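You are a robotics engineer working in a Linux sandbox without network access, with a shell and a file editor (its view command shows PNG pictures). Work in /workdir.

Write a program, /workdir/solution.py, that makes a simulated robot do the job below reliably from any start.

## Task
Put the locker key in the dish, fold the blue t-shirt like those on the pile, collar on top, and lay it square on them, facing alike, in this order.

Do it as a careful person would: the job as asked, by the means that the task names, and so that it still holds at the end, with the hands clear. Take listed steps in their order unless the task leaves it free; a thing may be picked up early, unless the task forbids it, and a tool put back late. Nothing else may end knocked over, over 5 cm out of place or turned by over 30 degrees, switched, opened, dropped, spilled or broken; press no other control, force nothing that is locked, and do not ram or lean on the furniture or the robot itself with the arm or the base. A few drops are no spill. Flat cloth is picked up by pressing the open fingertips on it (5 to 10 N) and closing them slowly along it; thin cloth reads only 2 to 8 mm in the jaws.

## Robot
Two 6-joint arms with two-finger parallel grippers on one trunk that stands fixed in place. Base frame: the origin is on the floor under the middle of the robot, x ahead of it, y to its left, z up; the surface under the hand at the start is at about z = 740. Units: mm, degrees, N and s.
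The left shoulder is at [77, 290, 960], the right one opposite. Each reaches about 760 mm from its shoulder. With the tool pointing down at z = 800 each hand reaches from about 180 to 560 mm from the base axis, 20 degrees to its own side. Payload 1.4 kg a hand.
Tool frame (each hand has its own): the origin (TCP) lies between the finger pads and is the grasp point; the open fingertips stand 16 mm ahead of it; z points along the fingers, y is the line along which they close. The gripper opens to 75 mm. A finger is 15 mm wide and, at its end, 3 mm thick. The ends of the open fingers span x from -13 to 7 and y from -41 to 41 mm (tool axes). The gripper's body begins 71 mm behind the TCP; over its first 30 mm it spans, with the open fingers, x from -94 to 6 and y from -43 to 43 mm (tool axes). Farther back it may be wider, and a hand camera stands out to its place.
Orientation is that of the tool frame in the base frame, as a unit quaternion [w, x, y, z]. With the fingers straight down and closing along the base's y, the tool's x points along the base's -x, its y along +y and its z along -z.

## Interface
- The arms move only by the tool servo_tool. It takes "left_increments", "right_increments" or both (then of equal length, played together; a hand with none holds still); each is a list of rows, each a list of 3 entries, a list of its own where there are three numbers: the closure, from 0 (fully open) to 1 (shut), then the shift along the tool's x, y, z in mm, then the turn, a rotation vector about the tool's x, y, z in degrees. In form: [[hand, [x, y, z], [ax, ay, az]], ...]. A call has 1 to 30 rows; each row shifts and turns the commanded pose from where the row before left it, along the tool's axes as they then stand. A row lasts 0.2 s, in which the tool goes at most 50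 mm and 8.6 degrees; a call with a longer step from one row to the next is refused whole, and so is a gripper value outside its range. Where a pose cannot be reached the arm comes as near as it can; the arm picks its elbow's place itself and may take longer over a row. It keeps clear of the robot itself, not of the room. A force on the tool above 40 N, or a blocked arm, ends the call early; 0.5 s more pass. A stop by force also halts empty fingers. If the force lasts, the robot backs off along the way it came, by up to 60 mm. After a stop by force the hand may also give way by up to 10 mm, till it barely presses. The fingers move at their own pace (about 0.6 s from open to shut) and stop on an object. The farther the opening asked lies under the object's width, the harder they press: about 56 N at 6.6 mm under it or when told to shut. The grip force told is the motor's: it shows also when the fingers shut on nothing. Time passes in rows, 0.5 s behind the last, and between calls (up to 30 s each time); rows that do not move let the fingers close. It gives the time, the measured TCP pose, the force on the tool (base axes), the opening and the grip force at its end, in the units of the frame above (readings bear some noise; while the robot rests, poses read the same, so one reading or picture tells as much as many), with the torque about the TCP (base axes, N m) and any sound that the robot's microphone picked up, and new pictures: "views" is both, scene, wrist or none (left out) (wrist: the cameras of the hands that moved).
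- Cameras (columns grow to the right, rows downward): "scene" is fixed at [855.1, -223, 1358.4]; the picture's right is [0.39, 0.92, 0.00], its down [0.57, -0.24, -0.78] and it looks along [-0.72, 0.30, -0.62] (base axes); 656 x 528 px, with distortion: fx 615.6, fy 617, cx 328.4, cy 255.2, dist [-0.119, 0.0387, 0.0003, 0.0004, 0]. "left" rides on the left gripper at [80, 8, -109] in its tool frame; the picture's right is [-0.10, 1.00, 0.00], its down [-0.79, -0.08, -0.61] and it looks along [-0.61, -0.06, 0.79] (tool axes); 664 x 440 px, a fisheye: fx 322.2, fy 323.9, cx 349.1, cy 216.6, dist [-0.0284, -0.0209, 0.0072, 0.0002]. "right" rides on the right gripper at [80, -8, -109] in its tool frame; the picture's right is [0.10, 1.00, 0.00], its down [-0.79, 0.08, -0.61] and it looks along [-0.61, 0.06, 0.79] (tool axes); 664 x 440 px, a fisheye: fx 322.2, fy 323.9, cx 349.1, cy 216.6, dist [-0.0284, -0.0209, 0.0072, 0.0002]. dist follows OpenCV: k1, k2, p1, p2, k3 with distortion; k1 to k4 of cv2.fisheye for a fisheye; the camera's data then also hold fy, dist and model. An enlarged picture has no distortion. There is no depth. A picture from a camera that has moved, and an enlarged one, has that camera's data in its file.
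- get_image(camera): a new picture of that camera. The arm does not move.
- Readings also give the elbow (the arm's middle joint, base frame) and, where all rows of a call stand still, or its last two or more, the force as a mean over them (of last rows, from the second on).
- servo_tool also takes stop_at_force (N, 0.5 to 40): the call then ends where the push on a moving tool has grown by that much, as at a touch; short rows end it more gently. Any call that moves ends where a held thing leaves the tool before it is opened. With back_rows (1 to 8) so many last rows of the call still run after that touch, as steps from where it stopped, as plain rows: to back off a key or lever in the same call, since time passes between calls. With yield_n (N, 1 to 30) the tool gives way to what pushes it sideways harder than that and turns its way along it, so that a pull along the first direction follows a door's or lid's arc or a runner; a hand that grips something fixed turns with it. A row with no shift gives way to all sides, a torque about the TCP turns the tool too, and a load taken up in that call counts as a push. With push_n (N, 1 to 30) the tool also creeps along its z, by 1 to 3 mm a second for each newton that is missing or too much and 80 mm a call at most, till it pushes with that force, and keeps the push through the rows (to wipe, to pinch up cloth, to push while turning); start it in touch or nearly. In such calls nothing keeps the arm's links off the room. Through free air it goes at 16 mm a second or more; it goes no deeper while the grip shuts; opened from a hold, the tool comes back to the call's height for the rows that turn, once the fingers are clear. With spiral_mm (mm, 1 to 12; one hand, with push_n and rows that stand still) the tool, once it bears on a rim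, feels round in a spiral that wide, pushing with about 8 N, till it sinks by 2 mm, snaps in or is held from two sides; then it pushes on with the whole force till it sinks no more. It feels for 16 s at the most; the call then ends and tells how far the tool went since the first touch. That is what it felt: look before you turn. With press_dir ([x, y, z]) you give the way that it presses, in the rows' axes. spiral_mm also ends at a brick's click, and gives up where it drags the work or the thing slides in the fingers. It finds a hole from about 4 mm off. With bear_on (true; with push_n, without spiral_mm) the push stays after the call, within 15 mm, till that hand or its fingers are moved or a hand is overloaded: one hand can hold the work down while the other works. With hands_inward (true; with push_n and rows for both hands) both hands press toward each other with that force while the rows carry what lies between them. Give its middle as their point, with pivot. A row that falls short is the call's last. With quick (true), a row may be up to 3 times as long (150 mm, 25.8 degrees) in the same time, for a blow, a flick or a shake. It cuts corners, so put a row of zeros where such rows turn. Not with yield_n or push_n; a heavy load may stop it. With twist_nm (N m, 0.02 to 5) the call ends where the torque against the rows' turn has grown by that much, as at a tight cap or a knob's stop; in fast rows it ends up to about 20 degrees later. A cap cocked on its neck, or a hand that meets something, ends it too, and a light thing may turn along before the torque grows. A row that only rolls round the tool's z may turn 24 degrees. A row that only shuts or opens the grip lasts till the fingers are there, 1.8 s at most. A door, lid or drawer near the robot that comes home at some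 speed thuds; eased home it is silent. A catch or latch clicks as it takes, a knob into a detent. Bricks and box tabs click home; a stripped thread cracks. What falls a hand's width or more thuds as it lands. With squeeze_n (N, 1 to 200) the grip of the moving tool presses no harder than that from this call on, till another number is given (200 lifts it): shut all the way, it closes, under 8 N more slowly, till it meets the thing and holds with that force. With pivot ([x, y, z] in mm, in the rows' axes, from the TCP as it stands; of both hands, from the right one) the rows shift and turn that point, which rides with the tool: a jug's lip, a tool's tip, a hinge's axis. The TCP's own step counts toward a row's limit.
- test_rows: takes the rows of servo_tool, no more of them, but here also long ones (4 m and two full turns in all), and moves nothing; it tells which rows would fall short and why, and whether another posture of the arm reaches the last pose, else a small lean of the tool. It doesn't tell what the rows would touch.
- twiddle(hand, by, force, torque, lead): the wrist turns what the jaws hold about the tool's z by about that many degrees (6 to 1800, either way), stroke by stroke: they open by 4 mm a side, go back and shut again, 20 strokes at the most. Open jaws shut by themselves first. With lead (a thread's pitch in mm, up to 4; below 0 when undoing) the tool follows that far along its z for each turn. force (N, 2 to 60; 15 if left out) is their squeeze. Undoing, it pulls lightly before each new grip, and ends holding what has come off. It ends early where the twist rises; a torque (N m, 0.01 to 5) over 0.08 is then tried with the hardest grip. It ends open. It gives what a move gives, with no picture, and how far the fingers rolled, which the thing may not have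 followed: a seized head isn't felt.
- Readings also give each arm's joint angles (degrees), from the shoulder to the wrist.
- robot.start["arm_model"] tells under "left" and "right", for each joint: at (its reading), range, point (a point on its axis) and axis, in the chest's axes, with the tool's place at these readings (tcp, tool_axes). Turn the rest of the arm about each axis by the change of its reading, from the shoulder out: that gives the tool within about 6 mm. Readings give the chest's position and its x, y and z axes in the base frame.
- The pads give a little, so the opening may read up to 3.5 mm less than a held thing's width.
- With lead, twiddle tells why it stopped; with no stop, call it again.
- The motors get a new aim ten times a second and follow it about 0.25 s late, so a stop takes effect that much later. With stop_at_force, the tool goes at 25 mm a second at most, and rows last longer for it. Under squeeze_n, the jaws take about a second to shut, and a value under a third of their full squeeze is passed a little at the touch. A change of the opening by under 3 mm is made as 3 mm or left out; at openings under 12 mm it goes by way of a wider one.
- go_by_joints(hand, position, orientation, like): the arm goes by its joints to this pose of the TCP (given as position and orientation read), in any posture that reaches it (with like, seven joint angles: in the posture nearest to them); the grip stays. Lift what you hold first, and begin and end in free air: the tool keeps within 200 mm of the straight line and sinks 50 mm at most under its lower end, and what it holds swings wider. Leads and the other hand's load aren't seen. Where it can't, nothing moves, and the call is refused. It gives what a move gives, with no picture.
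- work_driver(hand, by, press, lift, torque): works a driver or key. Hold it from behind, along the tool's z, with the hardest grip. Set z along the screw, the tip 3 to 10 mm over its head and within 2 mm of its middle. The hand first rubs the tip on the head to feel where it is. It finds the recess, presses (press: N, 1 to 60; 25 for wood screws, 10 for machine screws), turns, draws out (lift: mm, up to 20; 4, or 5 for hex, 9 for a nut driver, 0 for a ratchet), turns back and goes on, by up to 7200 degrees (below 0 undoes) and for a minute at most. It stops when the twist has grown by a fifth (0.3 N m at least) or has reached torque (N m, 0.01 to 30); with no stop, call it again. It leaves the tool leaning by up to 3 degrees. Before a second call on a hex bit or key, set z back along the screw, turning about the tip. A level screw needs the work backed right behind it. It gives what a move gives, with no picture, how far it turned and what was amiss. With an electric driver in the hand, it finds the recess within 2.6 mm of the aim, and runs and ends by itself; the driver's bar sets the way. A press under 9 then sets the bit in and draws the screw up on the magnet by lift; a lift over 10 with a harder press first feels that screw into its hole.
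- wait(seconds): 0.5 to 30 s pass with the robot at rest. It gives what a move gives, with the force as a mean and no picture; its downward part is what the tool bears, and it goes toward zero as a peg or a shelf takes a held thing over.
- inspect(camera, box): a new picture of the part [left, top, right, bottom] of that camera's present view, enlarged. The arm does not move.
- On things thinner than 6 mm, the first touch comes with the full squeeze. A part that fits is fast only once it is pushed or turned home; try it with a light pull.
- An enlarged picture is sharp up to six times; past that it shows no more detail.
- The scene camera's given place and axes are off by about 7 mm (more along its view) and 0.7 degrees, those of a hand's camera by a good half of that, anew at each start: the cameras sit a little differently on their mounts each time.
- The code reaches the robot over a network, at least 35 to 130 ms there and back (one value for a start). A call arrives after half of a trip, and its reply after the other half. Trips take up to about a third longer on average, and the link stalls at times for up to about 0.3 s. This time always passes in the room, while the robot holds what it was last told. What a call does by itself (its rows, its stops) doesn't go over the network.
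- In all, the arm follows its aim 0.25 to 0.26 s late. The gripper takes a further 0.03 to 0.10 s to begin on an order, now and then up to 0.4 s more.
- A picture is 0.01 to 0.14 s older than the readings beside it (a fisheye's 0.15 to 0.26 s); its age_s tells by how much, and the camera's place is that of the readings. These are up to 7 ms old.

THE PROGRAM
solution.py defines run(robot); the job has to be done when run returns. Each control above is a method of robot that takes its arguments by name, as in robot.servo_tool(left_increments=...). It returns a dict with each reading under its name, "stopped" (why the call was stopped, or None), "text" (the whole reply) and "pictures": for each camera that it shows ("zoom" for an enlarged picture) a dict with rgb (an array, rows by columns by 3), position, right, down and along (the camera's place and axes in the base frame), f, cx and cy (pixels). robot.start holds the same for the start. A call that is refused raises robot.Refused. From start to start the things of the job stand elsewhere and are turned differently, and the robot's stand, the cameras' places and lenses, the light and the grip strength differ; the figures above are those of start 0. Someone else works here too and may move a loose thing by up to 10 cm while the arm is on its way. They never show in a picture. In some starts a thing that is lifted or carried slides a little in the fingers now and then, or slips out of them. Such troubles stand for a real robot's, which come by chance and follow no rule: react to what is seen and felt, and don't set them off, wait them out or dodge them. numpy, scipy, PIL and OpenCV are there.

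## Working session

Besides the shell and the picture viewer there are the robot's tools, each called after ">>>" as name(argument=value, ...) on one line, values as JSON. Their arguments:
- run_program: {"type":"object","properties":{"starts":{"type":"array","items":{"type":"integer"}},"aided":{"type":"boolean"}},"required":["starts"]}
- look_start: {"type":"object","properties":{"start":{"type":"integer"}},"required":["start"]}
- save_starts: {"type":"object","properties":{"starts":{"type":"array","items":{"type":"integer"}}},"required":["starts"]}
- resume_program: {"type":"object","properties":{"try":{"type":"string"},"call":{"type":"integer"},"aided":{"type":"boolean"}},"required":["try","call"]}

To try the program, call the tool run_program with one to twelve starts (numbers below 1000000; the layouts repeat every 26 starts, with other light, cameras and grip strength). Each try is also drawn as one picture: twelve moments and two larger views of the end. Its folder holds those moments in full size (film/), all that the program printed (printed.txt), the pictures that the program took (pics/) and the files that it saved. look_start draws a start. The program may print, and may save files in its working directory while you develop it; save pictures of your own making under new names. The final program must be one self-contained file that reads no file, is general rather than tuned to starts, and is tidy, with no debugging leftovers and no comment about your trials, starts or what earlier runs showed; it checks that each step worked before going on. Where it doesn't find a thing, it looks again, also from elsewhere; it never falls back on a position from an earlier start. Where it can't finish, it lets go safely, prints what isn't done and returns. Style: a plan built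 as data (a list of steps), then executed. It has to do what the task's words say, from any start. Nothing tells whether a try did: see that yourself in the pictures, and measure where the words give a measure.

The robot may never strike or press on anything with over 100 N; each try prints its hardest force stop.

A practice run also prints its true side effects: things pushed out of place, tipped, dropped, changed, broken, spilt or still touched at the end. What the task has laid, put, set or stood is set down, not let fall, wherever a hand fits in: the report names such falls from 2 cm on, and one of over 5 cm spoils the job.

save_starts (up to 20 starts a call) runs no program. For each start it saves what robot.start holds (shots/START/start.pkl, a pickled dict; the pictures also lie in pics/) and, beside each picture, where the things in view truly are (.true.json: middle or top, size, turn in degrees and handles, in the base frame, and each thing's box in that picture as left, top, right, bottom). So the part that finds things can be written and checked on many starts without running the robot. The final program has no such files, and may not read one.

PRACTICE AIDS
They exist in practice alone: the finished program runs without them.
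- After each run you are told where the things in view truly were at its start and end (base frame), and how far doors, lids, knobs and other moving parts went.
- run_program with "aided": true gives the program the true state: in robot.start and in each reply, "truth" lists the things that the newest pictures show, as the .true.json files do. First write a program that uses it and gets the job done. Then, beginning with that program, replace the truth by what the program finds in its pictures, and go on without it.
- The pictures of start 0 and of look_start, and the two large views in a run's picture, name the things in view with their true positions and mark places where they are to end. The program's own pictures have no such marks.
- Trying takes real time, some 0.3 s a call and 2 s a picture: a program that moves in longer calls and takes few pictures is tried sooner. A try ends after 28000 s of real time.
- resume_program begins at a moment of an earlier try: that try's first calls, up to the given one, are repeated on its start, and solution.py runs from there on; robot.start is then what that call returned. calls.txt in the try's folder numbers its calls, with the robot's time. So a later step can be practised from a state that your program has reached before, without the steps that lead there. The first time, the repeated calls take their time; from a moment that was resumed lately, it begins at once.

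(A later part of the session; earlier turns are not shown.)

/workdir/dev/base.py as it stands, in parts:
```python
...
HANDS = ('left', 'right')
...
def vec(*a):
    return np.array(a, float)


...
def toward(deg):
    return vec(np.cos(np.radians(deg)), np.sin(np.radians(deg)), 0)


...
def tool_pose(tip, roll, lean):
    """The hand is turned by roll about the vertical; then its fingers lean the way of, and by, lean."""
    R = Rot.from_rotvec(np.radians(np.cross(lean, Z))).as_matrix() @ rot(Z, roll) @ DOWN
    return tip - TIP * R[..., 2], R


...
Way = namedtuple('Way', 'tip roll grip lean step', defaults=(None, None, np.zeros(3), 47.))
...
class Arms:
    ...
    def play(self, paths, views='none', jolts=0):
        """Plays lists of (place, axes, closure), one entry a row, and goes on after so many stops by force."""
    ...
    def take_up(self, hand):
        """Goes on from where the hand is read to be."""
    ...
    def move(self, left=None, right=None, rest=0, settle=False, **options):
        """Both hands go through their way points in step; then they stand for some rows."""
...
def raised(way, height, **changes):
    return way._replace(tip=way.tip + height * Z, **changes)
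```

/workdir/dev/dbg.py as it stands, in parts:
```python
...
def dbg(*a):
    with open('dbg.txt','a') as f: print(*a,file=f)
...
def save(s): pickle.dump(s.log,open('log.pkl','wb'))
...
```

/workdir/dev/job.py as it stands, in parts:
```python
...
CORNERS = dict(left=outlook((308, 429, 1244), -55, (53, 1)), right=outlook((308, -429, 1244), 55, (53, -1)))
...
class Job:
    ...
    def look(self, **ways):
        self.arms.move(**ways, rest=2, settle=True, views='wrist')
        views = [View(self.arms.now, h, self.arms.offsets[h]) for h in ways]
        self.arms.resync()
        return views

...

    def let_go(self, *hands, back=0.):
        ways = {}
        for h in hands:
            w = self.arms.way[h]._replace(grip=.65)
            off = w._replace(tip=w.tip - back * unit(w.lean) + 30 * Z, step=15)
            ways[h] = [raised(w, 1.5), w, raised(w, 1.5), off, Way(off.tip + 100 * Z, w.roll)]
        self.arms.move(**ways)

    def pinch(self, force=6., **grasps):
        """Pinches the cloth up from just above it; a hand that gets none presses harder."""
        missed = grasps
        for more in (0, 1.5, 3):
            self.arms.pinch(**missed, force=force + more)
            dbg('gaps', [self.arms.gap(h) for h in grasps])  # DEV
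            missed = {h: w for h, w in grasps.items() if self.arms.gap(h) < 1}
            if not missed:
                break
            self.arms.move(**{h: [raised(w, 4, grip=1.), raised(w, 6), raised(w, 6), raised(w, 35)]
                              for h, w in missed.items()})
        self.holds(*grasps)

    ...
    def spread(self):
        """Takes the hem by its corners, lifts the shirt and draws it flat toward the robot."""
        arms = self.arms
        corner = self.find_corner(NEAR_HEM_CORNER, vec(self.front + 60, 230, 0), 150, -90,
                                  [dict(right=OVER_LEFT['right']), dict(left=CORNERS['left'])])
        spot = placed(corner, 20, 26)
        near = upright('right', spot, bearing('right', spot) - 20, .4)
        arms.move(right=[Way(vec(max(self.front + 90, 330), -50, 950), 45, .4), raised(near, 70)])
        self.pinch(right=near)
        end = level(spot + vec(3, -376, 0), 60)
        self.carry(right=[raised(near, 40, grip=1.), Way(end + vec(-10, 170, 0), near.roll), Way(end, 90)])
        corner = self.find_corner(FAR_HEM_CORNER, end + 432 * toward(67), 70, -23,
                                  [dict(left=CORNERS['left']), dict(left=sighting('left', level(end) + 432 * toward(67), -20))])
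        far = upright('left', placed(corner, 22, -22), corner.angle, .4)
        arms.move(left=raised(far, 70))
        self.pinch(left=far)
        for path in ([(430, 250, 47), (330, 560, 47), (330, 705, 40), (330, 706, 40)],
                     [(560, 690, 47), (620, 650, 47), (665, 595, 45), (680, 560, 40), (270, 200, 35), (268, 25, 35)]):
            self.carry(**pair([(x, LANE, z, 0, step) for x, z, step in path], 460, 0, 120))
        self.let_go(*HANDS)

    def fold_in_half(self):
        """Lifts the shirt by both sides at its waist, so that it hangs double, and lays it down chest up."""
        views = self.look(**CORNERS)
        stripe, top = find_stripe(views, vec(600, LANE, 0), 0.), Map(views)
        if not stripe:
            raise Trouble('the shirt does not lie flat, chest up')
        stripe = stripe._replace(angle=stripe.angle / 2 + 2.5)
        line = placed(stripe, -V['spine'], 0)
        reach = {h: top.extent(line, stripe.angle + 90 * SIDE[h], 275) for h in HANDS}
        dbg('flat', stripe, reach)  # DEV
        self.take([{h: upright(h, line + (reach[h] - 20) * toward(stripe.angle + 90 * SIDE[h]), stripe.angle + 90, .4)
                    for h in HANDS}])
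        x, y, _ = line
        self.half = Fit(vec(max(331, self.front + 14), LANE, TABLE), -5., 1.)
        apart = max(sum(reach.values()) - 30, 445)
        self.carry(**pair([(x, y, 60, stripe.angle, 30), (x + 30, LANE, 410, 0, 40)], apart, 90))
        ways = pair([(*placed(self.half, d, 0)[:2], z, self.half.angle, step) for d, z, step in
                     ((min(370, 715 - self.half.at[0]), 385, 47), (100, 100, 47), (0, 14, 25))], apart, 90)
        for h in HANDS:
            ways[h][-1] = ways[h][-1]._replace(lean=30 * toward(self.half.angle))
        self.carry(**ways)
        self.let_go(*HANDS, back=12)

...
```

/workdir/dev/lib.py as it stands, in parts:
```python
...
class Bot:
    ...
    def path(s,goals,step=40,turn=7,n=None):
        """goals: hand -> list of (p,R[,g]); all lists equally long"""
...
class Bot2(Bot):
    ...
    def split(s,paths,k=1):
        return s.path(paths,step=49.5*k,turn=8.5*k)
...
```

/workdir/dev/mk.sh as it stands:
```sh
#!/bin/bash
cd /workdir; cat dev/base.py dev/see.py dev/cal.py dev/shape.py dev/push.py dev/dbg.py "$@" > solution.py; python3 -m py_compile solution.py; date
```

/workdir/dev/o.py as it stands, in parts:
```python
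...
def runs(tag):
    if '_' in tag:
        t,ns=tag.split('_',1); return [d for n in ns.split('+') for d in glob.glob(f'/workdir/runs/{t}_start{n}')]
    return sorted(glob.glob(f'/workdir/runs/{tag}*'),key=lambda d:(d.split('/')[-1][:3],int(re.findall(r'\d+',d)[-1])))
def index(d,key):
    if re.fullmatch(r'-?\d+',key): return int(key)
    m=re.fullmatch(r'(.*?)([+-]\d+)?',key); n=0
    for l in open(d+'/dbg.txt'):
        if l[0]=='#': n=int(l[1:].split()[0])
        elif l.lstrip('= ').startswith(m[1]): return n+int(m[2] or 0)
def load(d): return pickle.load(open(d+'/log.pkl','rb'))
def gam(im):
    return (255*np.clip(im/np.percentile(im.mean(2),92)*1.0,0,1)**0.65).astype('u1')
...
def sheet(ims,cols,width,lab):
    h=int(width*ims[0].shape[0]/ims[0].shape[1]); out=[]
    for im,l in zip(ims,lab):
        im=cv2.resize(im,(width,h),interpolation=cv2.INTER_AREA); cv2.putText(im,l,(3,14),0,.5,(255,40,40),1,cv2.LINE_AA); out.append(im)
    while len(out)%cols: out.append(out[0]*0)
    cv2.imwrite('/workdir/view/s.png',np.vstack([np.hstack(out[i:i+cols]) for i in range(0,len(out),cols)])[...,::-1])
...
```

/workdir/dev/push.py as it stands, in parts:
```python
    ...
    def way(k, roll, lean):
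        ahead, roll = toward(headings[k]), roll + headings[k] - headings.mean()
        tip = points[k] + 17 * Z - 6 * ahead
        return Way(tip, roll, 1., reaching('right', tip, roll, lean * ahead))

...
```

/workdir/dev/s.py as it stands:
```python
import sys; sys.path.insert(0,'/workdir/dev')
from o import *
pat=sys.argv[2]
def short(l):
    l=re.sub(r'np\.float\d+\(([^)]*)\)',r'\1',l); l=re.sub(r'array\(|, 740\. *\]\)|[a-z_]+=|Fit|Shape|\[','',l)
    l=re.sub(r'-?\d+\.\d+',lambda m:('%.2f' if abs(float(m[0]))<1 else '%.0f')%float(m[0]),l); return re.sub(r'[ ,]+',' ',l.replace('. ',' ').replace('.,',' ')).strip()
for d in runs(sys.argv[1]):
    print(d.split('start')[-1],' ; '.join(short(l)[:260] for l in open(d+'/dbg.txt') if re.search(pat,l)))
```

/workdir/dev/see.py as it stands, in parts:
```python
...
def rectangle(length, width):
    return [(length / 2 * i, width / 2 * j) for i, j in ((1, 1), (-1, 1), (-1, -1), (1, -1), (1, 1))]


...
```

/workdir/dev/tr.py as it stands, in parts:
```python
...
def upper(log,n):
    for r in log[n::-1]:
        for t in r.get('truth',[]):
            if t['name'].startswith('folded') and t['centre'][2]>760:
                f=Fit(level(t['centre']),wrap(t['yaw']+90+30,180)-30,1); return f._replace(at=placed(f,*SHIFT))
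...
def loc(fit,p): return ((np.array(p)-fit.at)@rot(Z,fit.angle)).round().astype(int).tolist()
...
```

View /workdir/view/s.png

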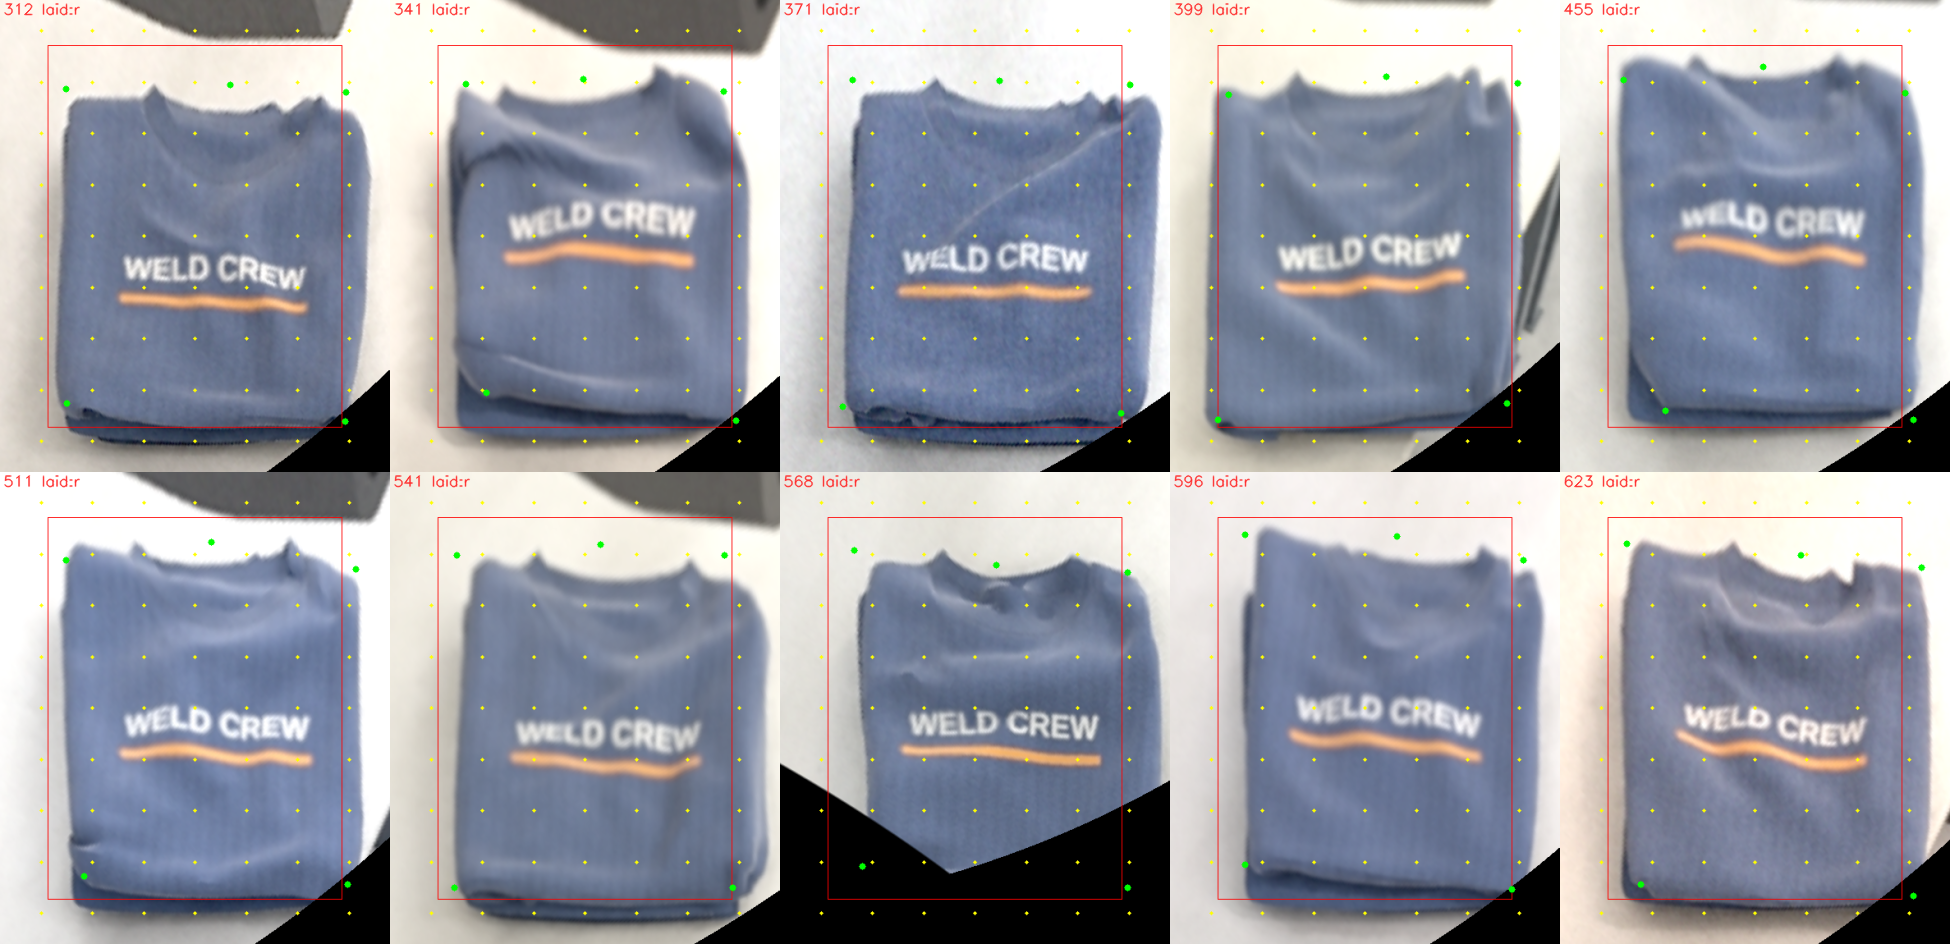

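```bash
cd /workdir; cat > dev/m.py <<'E'
import sys; sys.path.insert(0,'/workdir/dev')
from tr import *
ims=[];lab=[]
for d in runs('023'):
    log=load(d); c=log[0]['pictures']['scene']
    n0=index(d,'fold_in_half'); n1=index(d,'close')
    if not n1: continue
    f=upper(log,index(d,'mark'))
    K=np.array([[c['f'],0,c['cx']],[0,c['fy'],c['cy']],[0,0,1.]]); A=np.c_[c['right'],c['down'],c['along']]
    for fn in sorted(glob.glob(d+'/film/*s.png')):
        t=int(re.findall(r'(\d+)s.png',fn)[0])
        if log[n0]['t']<=t<=log[n1]['t']:
            im=cv2.imread(fn)[...,::-1]; res=.8;L=230;W=190
            u,v=np.meshgrid(np.arange(L,-L,-res),np.arange(W,-W,-res),indexing='ij')
            P=f.at+u[...,None]*toward(f.angle)+v[...,None]*toward(f.angle+90); P[...,2]=772
            q=cv2.projectPoints(((P-c['position'])@A).reshape(-1,1,3),np.zeros(3),np.zeros(3),K,np.array(c['dist'],float))[0].reshape(*u.shape,2).astype('f4')*im.shape[1]/656
            o=cv2.remap(gam(im),q[...,0],q[...,1],cv2.INTER_LINEAR)
            cv2.rectangle(o,(int((W-143)/res),int((L-186)/res)),(int((W+143)/res),int((L+186)/res)),(255,0,0),1)
            ims.append(o); lab.append(d.split('start')[-1]+str(im.shape)+str(loc(f,c['position']))); break
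sheet(ims[:8],4,475,lab)
E
python3 dev/m.py
```

```text
(no output)
```

View /workdir/view/s.png

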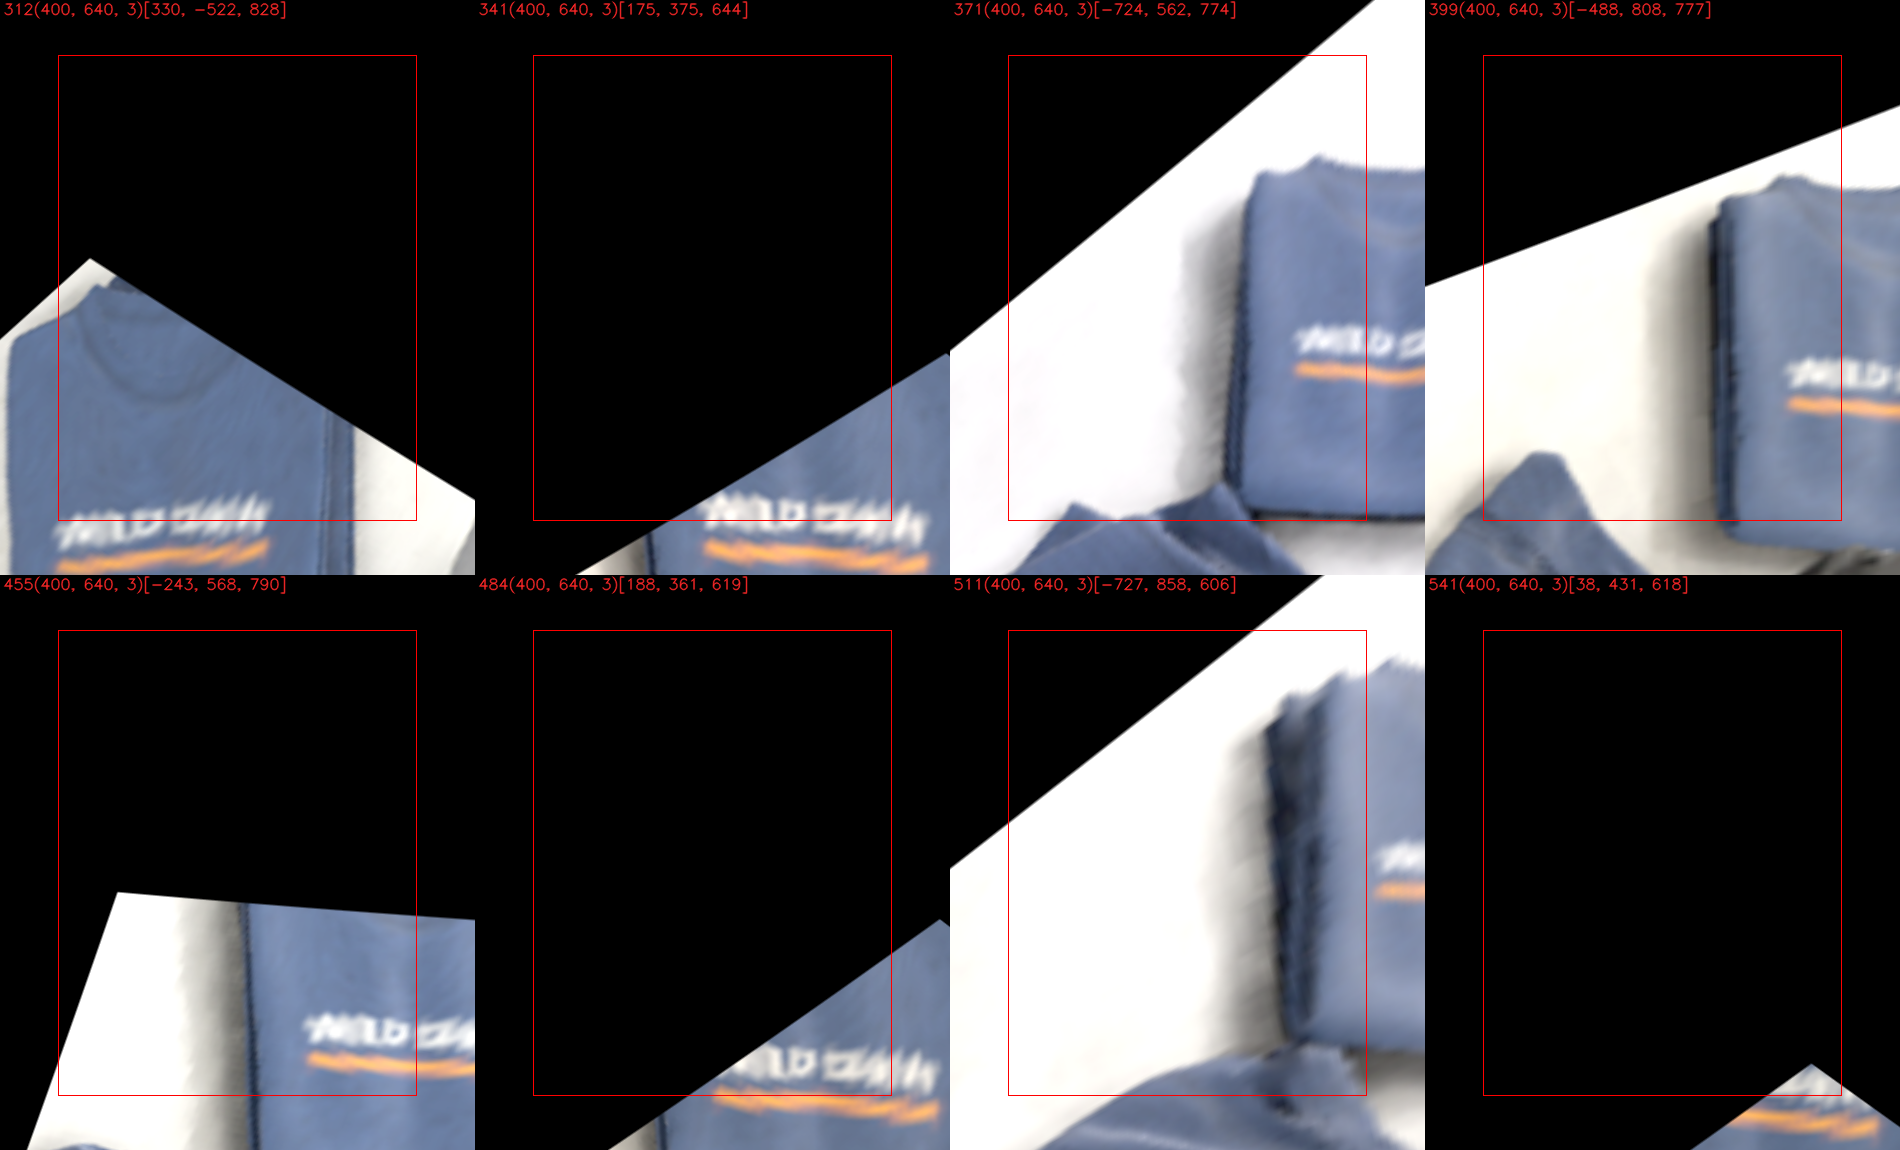

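```bash
cd /workdir; sed -i "s|\*im.shape\[1\]/656|*400/528; q[...,0]+=(640-656*400/528)/2|" dev/m.py; sed -i 's/sheet(ims\[:8\],4,475,lab)/sheet(ims[:10],5,380,lab)/' dev/m.py; python3 dev/m.py
```

```text
(no output)
```

View /workdir/view/s.png

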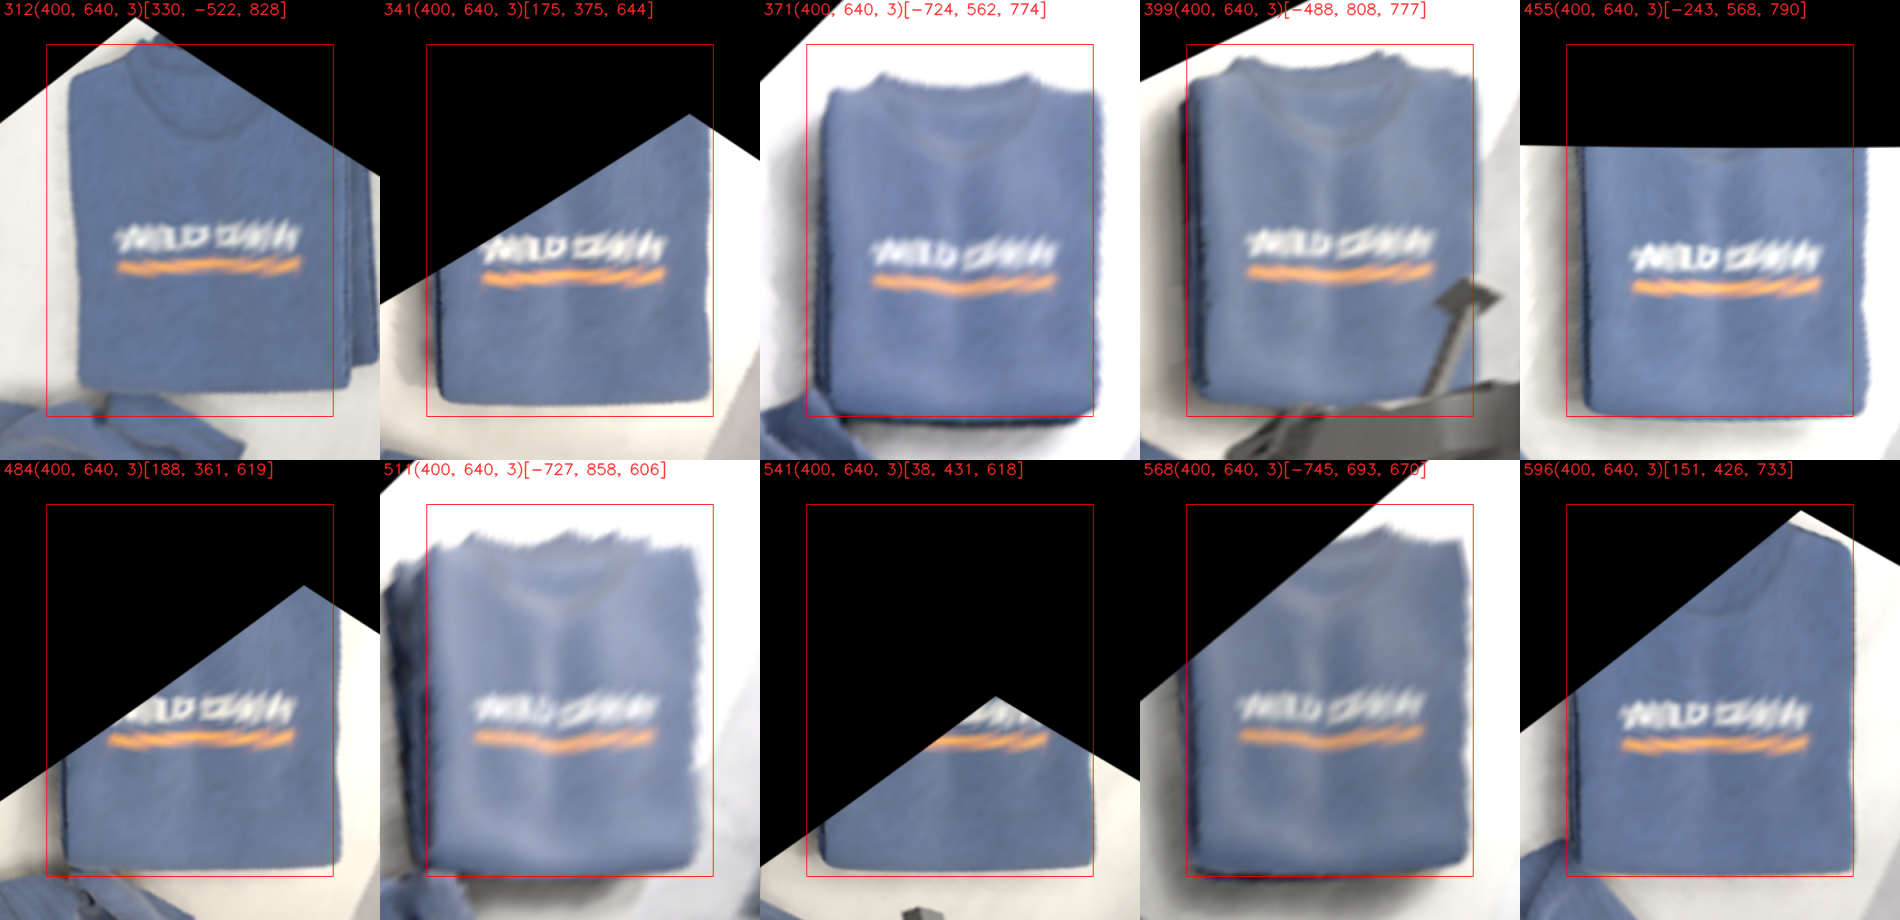

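```bash
cd /workdir; mkdir -p dev/old023; cp dev/{base,see,cal,shape,push,job,e9}.py dev/old023/; sed -n 66,78p runs/023_start484/calls.txt | cut -c1-200; grep -n -E "^#(69|70|71|72|73) |^survey" runs/023_start484/dbg.txt | cut -c1-260
python3 - <<'E'
import re
s=open('dev/job.py').read()
old=s[s.index("    def let_go("):s.index("    def pinch(self, force")]
new='''    def let_go(self, *hands):
        """Opens a little, then draws the fingers out along their length as they open further."""
        ways = {}
        for h in hands:
            w = self.arms.way[h]._replace(grip=.65)
            out = -tool_pose(w.tip, w.roll, w.lean)[1][:, 2]
            near, far = (w._replace(tip=w.tip + d * out, grip=grip, step=step) for d, grip, step in V['off'])
            ways[h] = [raised(w, 1.5), w, raised(w, 1.5), near, far, Way(far.tip + 80 * Z, w.roll)]
        self.arms.move(**ways)

'''
s=s.replace(old,new).replace("self.let_go(*HANDS, back=12)","self.let_go(*HANDS)")
open('dev/job.py','w').write(s)
E
cat > dev/e12.py <<'E'
V=dict(off=[(20,.45,7),(60,.3,15)])
def run(robot):
    j=Job(robot); a=j.arms
    a.offsets=OFFS
    for h in HANDS: a.take_up(h)
    dbg(a.way)
    try:
        j.let_go(*HANDS); a.play({h:[(*tool_pose(*a.way[h][:2],a.way[h].lean),a.way[h].grip)]*2 for h in HANDS},views='both')
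        j.look(**CORNERS); dbg('laid')
    finally: save(a)
E
python3 - <<'E'
import pickle
log=pickle.load(open('/workdir/runs/023_start484/log.pkl','rb'))
o=log[-1]['offsets']
s=open('/workdir/dev/e12.py').read().replace('OFFS','{'+','.join("'%s':vec(%s)"%(h,','.join('%.3f'%x for x in v)) for h,v in o.items())+'}')
open('/workdir/dev/e12.py','w').write(s)
E
dev/mk.sh dev/job.py dev/e12.py
```

```text
66 198.6 s servo_tool
67 198.8 s test_rows
68 200.8 s servo_tool
69 203.9 s servo_tool
70 208.1 s servo_tool
71 210.9 s servo_tool
72 217.7 s servo_tool
73 218.6 s servo_tool
74 221.2 s servo_tool
75 226.2 s servo_tool
76 231.6 s servo_tool
77 234.2 s servo_tool
78 237.0 s servo_tool
5:survey 228.0 {'left': array([ 0.1, -0.1, -0. , -0.1, -2.4, -2.6]), 'right': array([ 0. ,  0.1,  0.1,  3.6,  2.5, -1. ])}
107:#69 t=210.9 (25s)  | l [ 361 -269 1290] e[  4  -4 -19] F[-1  3 -5] g3.6 | r [ 449 -526 1328] e[ 2 11 -5] F[-2  3 -4] g4.4  
108:#70 t=217.7 (82s)  | l [ 327 -262  854] e[ 2 -1  5] F[-3 11  0] g3.4 | r [ 454 -532  858] e[1 4 2] F[ 2 -1  0] g4.4  
109:#71 t=218.6 (13s)  | l [ 298 -280  817] e[ 4 -5 10] F[-2 12  0] g3.4 | r [ 428 -548  819] e[2 2 5] F[1 0 1] g4.4  
110:#72 t=221.2 (26s)  | l [ 292 -266  918] e[  2   2 -18] F[-3  7 -3] g26.5 | r [ 427 -547  945] e[3 2 4] F[-5  5 -2] g26.2  
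112:#73 t=226.2 (40s) rl | l [ 295  436 1250] e[1 2 3] F[ 0  0 -1] g72.5 | r [ 310 -430 1265] e[ 2 -3  1] F[1 0 1] g75.0  
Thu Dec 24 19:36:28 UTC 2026
```

>>> resume_program(try="023_start484", call=73, aided=true)

```text
start 484: the program ran to its end; ended at 232 s after 8 calls; force stops 0; side effects: crew pile was pushed out of place; picture: runs/024_start484/film.png
truly, at the start (base frame, mm): locker key middle [367.0, -302.0, 748.0], turned 67.0 degrees; dish top [380.0, 266.0, 744.0], turned -117.0 degrees; blue t-shirt middle [467.0, -84.0, 755.0], its own corners (two of the hem, then the upper outer ends) [[648.0, 204.0, 742.0], [287.0, 176.0, 742.0], [372.0, -88.0, 741.0], [561.0, -69.0, 741.0]], the middle of its top edge [453.0, -171.0, 772.0], 39% lying open; dish middle [380.0, 266.0, 752.0], turned -117.0 degrees; folded blue t-shirt middle [476.0, -539.0, 769.0], turned -88.0 degrees; folded blue t-shirt middle [494.0, -545.0, 749.0], turned -91.0 degrees
truly, at the end (base frame, mm): locker key middle [365.0, 481.0, 752.0], turned 146.0 degrees; dish top [372.0, 485.0, 744.0], turned -116.0 degrees; blue t-shirt middle [432.0, -407.0, 785.0], its own corners (two of the hem, then the upper outer ends) [[537.0, -438.0, 781.0], [411.0, -581.0, 742.0], [406.0, -596.0, 749.0], [486.0, -401.0, 780.0]], the middle of its top edge [400.0, -515.0, 770.0], 26% lying open
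```

```bash
cd /workdir; cut -c1-250 runs/024_start484/dbg.txt; python3 - <<'E'
import sys; sys.path.insert(0,'dev')
from o import *
d='runs/024_start484'; log=load(d)
ims=[];lab=[]
for i,r in enumerate(log):
    for k,c in r.get('pictures',{}).items():
        ims.append(cv2.resize(gam(c['rgb']),(664,440))); lab.append(f'{i} {k}')
for f in sorted(glob.glob(d+'/film/*s.png'))[-2:]: ims.append(cv2.resize(cv2.imread(f)[...,::-1],(664,440))); lab.append(f[-12:])
sheet(ims,4,480,lab)
E
```

```text
{'left': Way(tip=array([ 302.1, -288. ,  808.8]), roll=np.float64(-63.890786834316955), grip=1.0, lean=array([ 42.3, -25.7,  -0. ]), step=47.0), 'right': Way(tip=array([ 419.6, -538.9,  803.2]), roll=np.float64(-64.08224946248592), grip=1.0, lean=arr
#1 t=220.7 (594s)  | l [ 280 -266  817] e[  4   1 -22] F[  2 -12  -2] g45.4 | r [ 412 -554  834] e[ -2   1 -14] F[-2  3 -1] g45.4  ["left hand out of reach, approached as far as the arm can: row 7 (row 7: the arm would meet the robot's body; short by
#2 t=222.0 (13s)  | l [ 280 -262  815] e[ 11  -1 -33] F[ 1 -6 -1] g48.3 | r [ 405 -557  845] e[ -2   1 -14] F[ 2 -1  0] g48.3  ["left hand out of reach, approached as far as the arm can: row 1 (row 1: the arm would meet the robot's body; short by 14.
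#3 t=223.2 (12s)  | l [ 280 -262  815] e[ 20  -6 -42] F[ 1 -6  0] g52.5 | r [ 400 -559  857] e[ -1   3 -14] F[ 3 -4 -3] g52.3  ["left hand out of reach, approached as far as the arm can: row 1 (row 1: the arm would meet the robot's body; short by 14.
#4 t=224.7 (14s)  | l [ 284 -270  910] e[ 18 -14 -26] F[-5 12 -2] g52.5 | r [ 407 -556  948] e[-3  0  0] F[-5  5 -3] g52.3  
#5 t=225.7 (12s) srl | l [ 285 -269  910] e[ 19 -13 -26] F[-3  5 -1] g52.5 | r [ 407 -557  948] e[-3 -1  0] F[-4  3 -2] g52.3  
#6 t=230.7 (35s) rl | l [ 308  412 1236] e[ 14 -22 -11] F[ 0 -1 -3] g75.0 | r [ 304 -430 1258] e[-4 -3 -6] F[-1 -1  0] g75.0  
resync left [ 14.2 -22.2 -11. ]
#7 t=231.6 (1s)  | l [ 295  434 1246] e[ 1  0 -2] F[ 0 -2 -4] g75.0 | r [ 304 -430 1258] e[-4 -3 -6] F[ 0 -1  2] g75.0  
resync right [-3.6 -3.2 -6.1]
#8 t=232.4 (0s)  | l [ 295  434 1246] e[ 1  0 -1] F[ 1 -2 -3] g75.0 | r [ 308 -428 1264] e[ 0 -1  0] F[-2 -1 -1] g75.0  
laid
```

View /workdir/view/s.png

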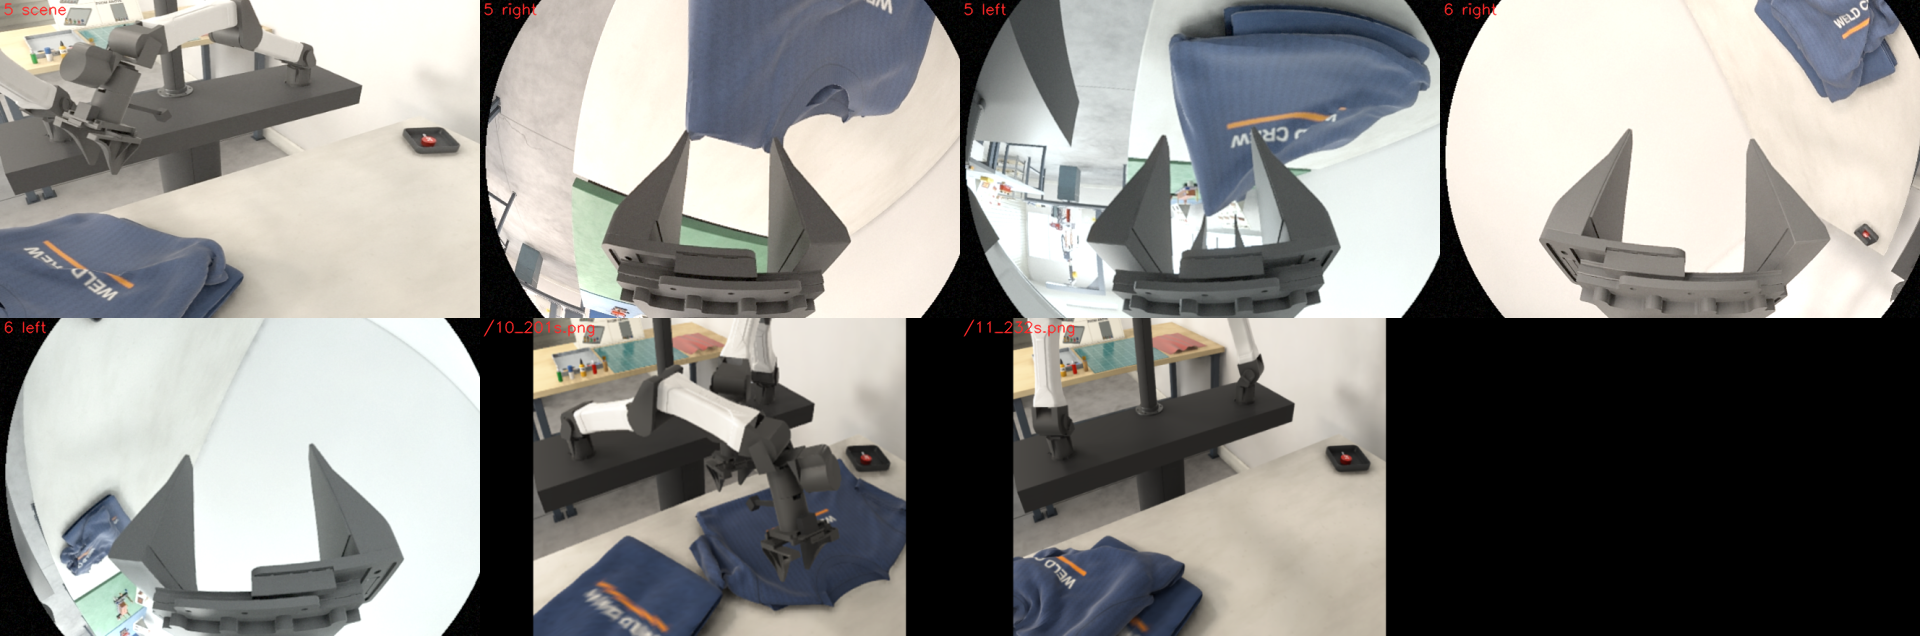

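```bash
cd /workdir; python3 - <<'E'
import sys; sys.path.insert(0,'dev')
from o import *
log=load('runs/024_start484'); r=log[5]['pictures']
a=gam(r['right']['rgb'])[90:260,240:500]; b=gam(r['left']['rgb'])[220:390,240:500]
sheet([cv2.resize(a,None,fx=4,fy=4,interpolation=cv2.INTER_CUBIC),cv2.resize(b,None,fx=4,fy=4,interpolation=cv2.INTER_CUBIC)],2,900,['r','l'])
E
grep -n -E "^#(6[4-9]) |^(gaps|choice|reach)" runs/023_start484/dbg.txt | cut -c1-200 | tail -9; python3 dev/s.py 023 '^gaps' | sed 's/.*;//' | tr '\n' ';'; for d in runs/023*; do grep -B12 -m1 "== check" $d/dbg.txt | grep '^#' | tail -2 | head -1 | cut -c1-150; done
```

```text
97:#64 t=194.3 (5s) rl | l [ 297  435 1247] e[ 3  1 -1] F[ 0  0 -2] g75.0 | r [ 310 -429 1262] e[ 2 -2 -1] F[-1 -1  1] g75.0  
99:#65 t=198.6 (6s) rl | l [375 144 996] e[1 1 4] F[-1  1  0] g75.0 | r [555 -34 935] e[ 2 -3 -8] F[-1 -2 -2] g75.0  
101:reach 133.0 184.0 -5.344292645077306
102:choice [(-5, 14), (-5, 32)]
103:#66 t=200.8 (2s)  | l [331  -7 829] e[ 2 -2  8] F[ 1 -1  2] g56.1 | r [607 -19 831] e[1 0 5] F[-10  -7   0] g56.1  
104:#67 t=203.9 (32s)  | l [332  -8 762] e[ 15 -17  25] F[ 1 -2 10] g8.4 | r [614 -14 768] e[33 15 54] F[ 3  3 10] g6.1  
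105:gaps [8.4, 6.1]
106:#68 t=208.1 (63s)  | l [ 297   21 1290] e[  2   0 -10] F[ 3 -1  3] g3.8 | r [ 507 -161 1301] e[  3   7 -14] F[-3  1 -5] g4.6  
107:#69 t=210.9 (25s)  | l [ 361 -269 1290] e[  4  -4 -19] F[-1  3 -5] g3.6 | r [ 449 -526 1328] e[ 2 11 -5] F[-2  3 -4] g4.4  
 gaps 8 5]; gaps 5 6]; gaps 5 6]; gaps 5 7]; gaps 4]; gaps 4 8]; gaps 8 6]; gaps 4 7]; gaps 5 5]; gaps 4 6]; gaps 7 5]; gaps 5 6];#69 t=234.2 (11s)  | l [ 306 -278  820] e[ 7 -3 14] F[-1  8  1] g4.6 | r [ 404 -543  811] e[0 0 6] F[ 3 -1  1] g3.8  
#65 t=214.4 (15s)  | l [ 286 -285  821] e[ 4 -5 11] F[-1  8  1] g4.2 | r [ 394 -483  810] e[0 2 5] F[-1  1  2] g5.3  
#69 t=227.4 (15s)  | l [ 293 -294  824] e[ 2 -5 14] F[1 2 0] g3.6 | r [ 450 -558  817] e[1 1 8] F[-4  6  1] g4.6  
#77 t=236.1 (8s)  | l [ 273 -276  796] e[ 10  -1 -31] F[ 3 -7 -2] g25.8 | r [ 384 -534  828] e[  0   3 -10] F[ 2 -3 -2] g26.5  ["left hand out of reac
#79 t=243.5 (12s)  | l [ 291 -295  830] e[ 9 -5 16] F[-2 12  1] g3.5 | r [ 419 -487  816] e[ 4  1 10] F[3 0 2] g4.6  
#71 t=218.6 (13s)  | l [ 298 -280  817] e[ 4 -5 10] F[-2 12  0] g3.4 | r [ 428 -548  819] e[2 2 5] F[1 0 1] g4.4  
#65 t=219.7 (13s)  | l [ 276 -278  819] e[ 3 -7 11] F[-1 10  1] g3.5 | r [ 398 -512  810] e[1 1 5] F[-3  5  3] g4.0  
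#59 t=191.7 (16s)  | l [ 304 -312  823] e[ 4  0 12] F[-3 15  3] g3.8 | r [ 450 -550  814] e[1 0 7] F[-2  4  2] g4.3  
#69 t=225.9 (11s)  | l [ 289 -272  820] e[ 4 -2 12] F[0 5 0] g3.1 | r [ 405 -512  816] e[4 1 9] F[ 2 -1  1] g4.8  
#71 t=224.3 (13s)  | l [ 294 -299  836] e[ 8 -5 21] F[-2 12  2] g3.9 | r [ 420 -541  813] e[ 1 -2  7] F[ 2 -1  1] g4.4  
#79 t=247.1 (10s)  | l [ 296 -254  810] e[ 5 -4  9] F[-1  9  1] g4.3 | r [ 401 -516  810] e[1 0 4] F[0 0 2] g5.0  
```

View /workdir/view/s.png

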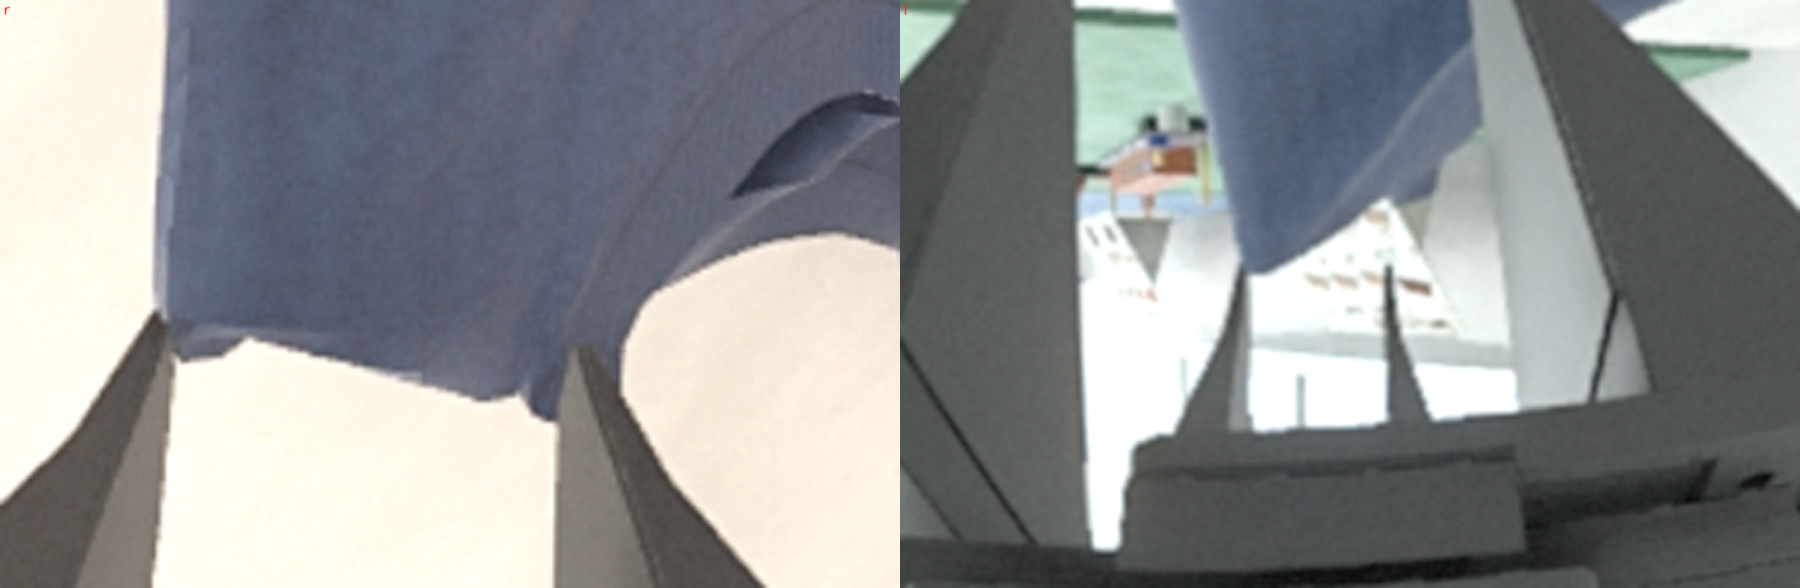

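```bash
cd /workdir; python3 - <<'E'
s=open('dev/e12.py').read()
i=s.index("    try:")
s=s[:i]+'''    def shot(tag): a.play({h:[(*tool_pose(*a.way[h][:2],a.way[h].lean),a.way[h].grip)]*2 for h in HANDS},views='wrist'); dbg('shot',tag)
    try:
        l,r=(raised(a.way[h],-8,grip=.65) for h in HANDS)
        a.move(left=[l,l,l,raised(l,40,step=15),raised(l,110,grip=0.)],right=[r,r,r,raised(r,45,step=15)]); shot('lift')
        r=raised(r,45)
        a.move(right=r._replace(grip=0.),rest=3); shot('open')
        a.move(right=r._replace(grip=0.),rest=20); shot('wait')
        a.move(right=[r._replace(grip=.5,roll=r.roll+25),r._replace(grip=.5,roll=r.roll-25),r._replace(grip=.5)]); shot('roll')
        a.move(right=[r._replace(grip=.5,lean=-r.lean*.5)],rest=2); shot('lean')
        a.move(right=[r._replace(grip=1.,lean=-r.lean*.5)],rest=4); a.move(right=[r._replace(grip=.5,lean=-r.lean*.5)],rest=3); shot('shut')
        a.move(right=[raised(r,k,grip=.5) for k in (-15,25,-15,25,0)],rest=1); shot('shake')
        a.move(right=[raised(r,-38,grip=.5,step=10)]*3+[r._replace(grip=.5)],rest=1); shot('dab')
    finally: save(a)
'''
open('dev/e12.py','w').write(s)
E
dev/mk.sh dev/job.py dev/e12.py
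cat > dev/sh.py <<'E'
import sys; sys.path.insert(0,'/workdir/dev')
from o import *
d=runs(sys.argv[1])[0]; log=load(d); ims=[];lab=[]
for l in open(d+'/dbg.txt'):
    if l[0]=='#': n=int(l[1:].split()[0])
    if l.startswith('shot'): ims.append(cv2.resize(gam(log[n]['pictures']['left']['rgb'])[140:340,250:450],None,fx=2,fy=2,interpolation=cv2.INTER_CUBIC)); lab.append(l[5:-1])
sheet(ims,4,400,lab)
E
```

```text
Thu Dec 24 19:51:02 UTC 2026
```

>>> resume_program(try="023_start484", call=73, aided=true)

```text
start 484: the program ran to its end; ended at 249 s after 17 calls; force stops 0; side effects: crew pile was pushed out of place; picture: runs/025_start484/film.png
truly, at the start (base frame, mm): locker key middle [367.0, -302.0, 748.0], turned 67.0 degrees; dish top [380.0, 266.0, 744.0], turned -117.0 degrees; blue t-shirt middle [467.0, -84.0, 755.0], its own corners (two of the hem, then the upper outer ends) [[648.0, 204.0, 742.0], [287.0, 176.0, 742.0], [372.0, -88.0, 741.0], [561.0, -69.0, 741.0]], the middle of its top edge [453.0, -171.0, 772.0], 39% lying open; dish middle [380.0, 266.0, 752.0], turned -117.0 degrees; folded blue t-shirt middle [476.0, -539.0, 769.0], turned -88.0 degrees; folded blue t-shirt middle [494.0, -545.0, 749.0], turned -91.0 degrees
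truly, at the end (base frame, mm): locker key middle [365.0, 481.0, 752.0], turned 146.0 degrees; dish top [372.0, 485.0, 744.0], turned -116.0 degrees; blue t-shirt middle [486.0, -346.0, 791.0], its own corners (two of the hem, then the upper outer ends) [[538.0, -435.0, 781.0], [447.0, -524.0, 786.0], [523.0, -366.0, 790.0], [487.0, -401.0, 780.0]], the middle of its top edge [562.0, -512.0, 781.0], 30% lying open; folded blue t-shirt middle [501.0, -384.0, 749.0], turned -154.0 degrees; folded blue t-shirt middle [510.0, -368.0, 769.0], turned -154.0 degrees
```

```bash
cd /workdir; python3 dev/sh.py 025
```

```text
(no output)
```

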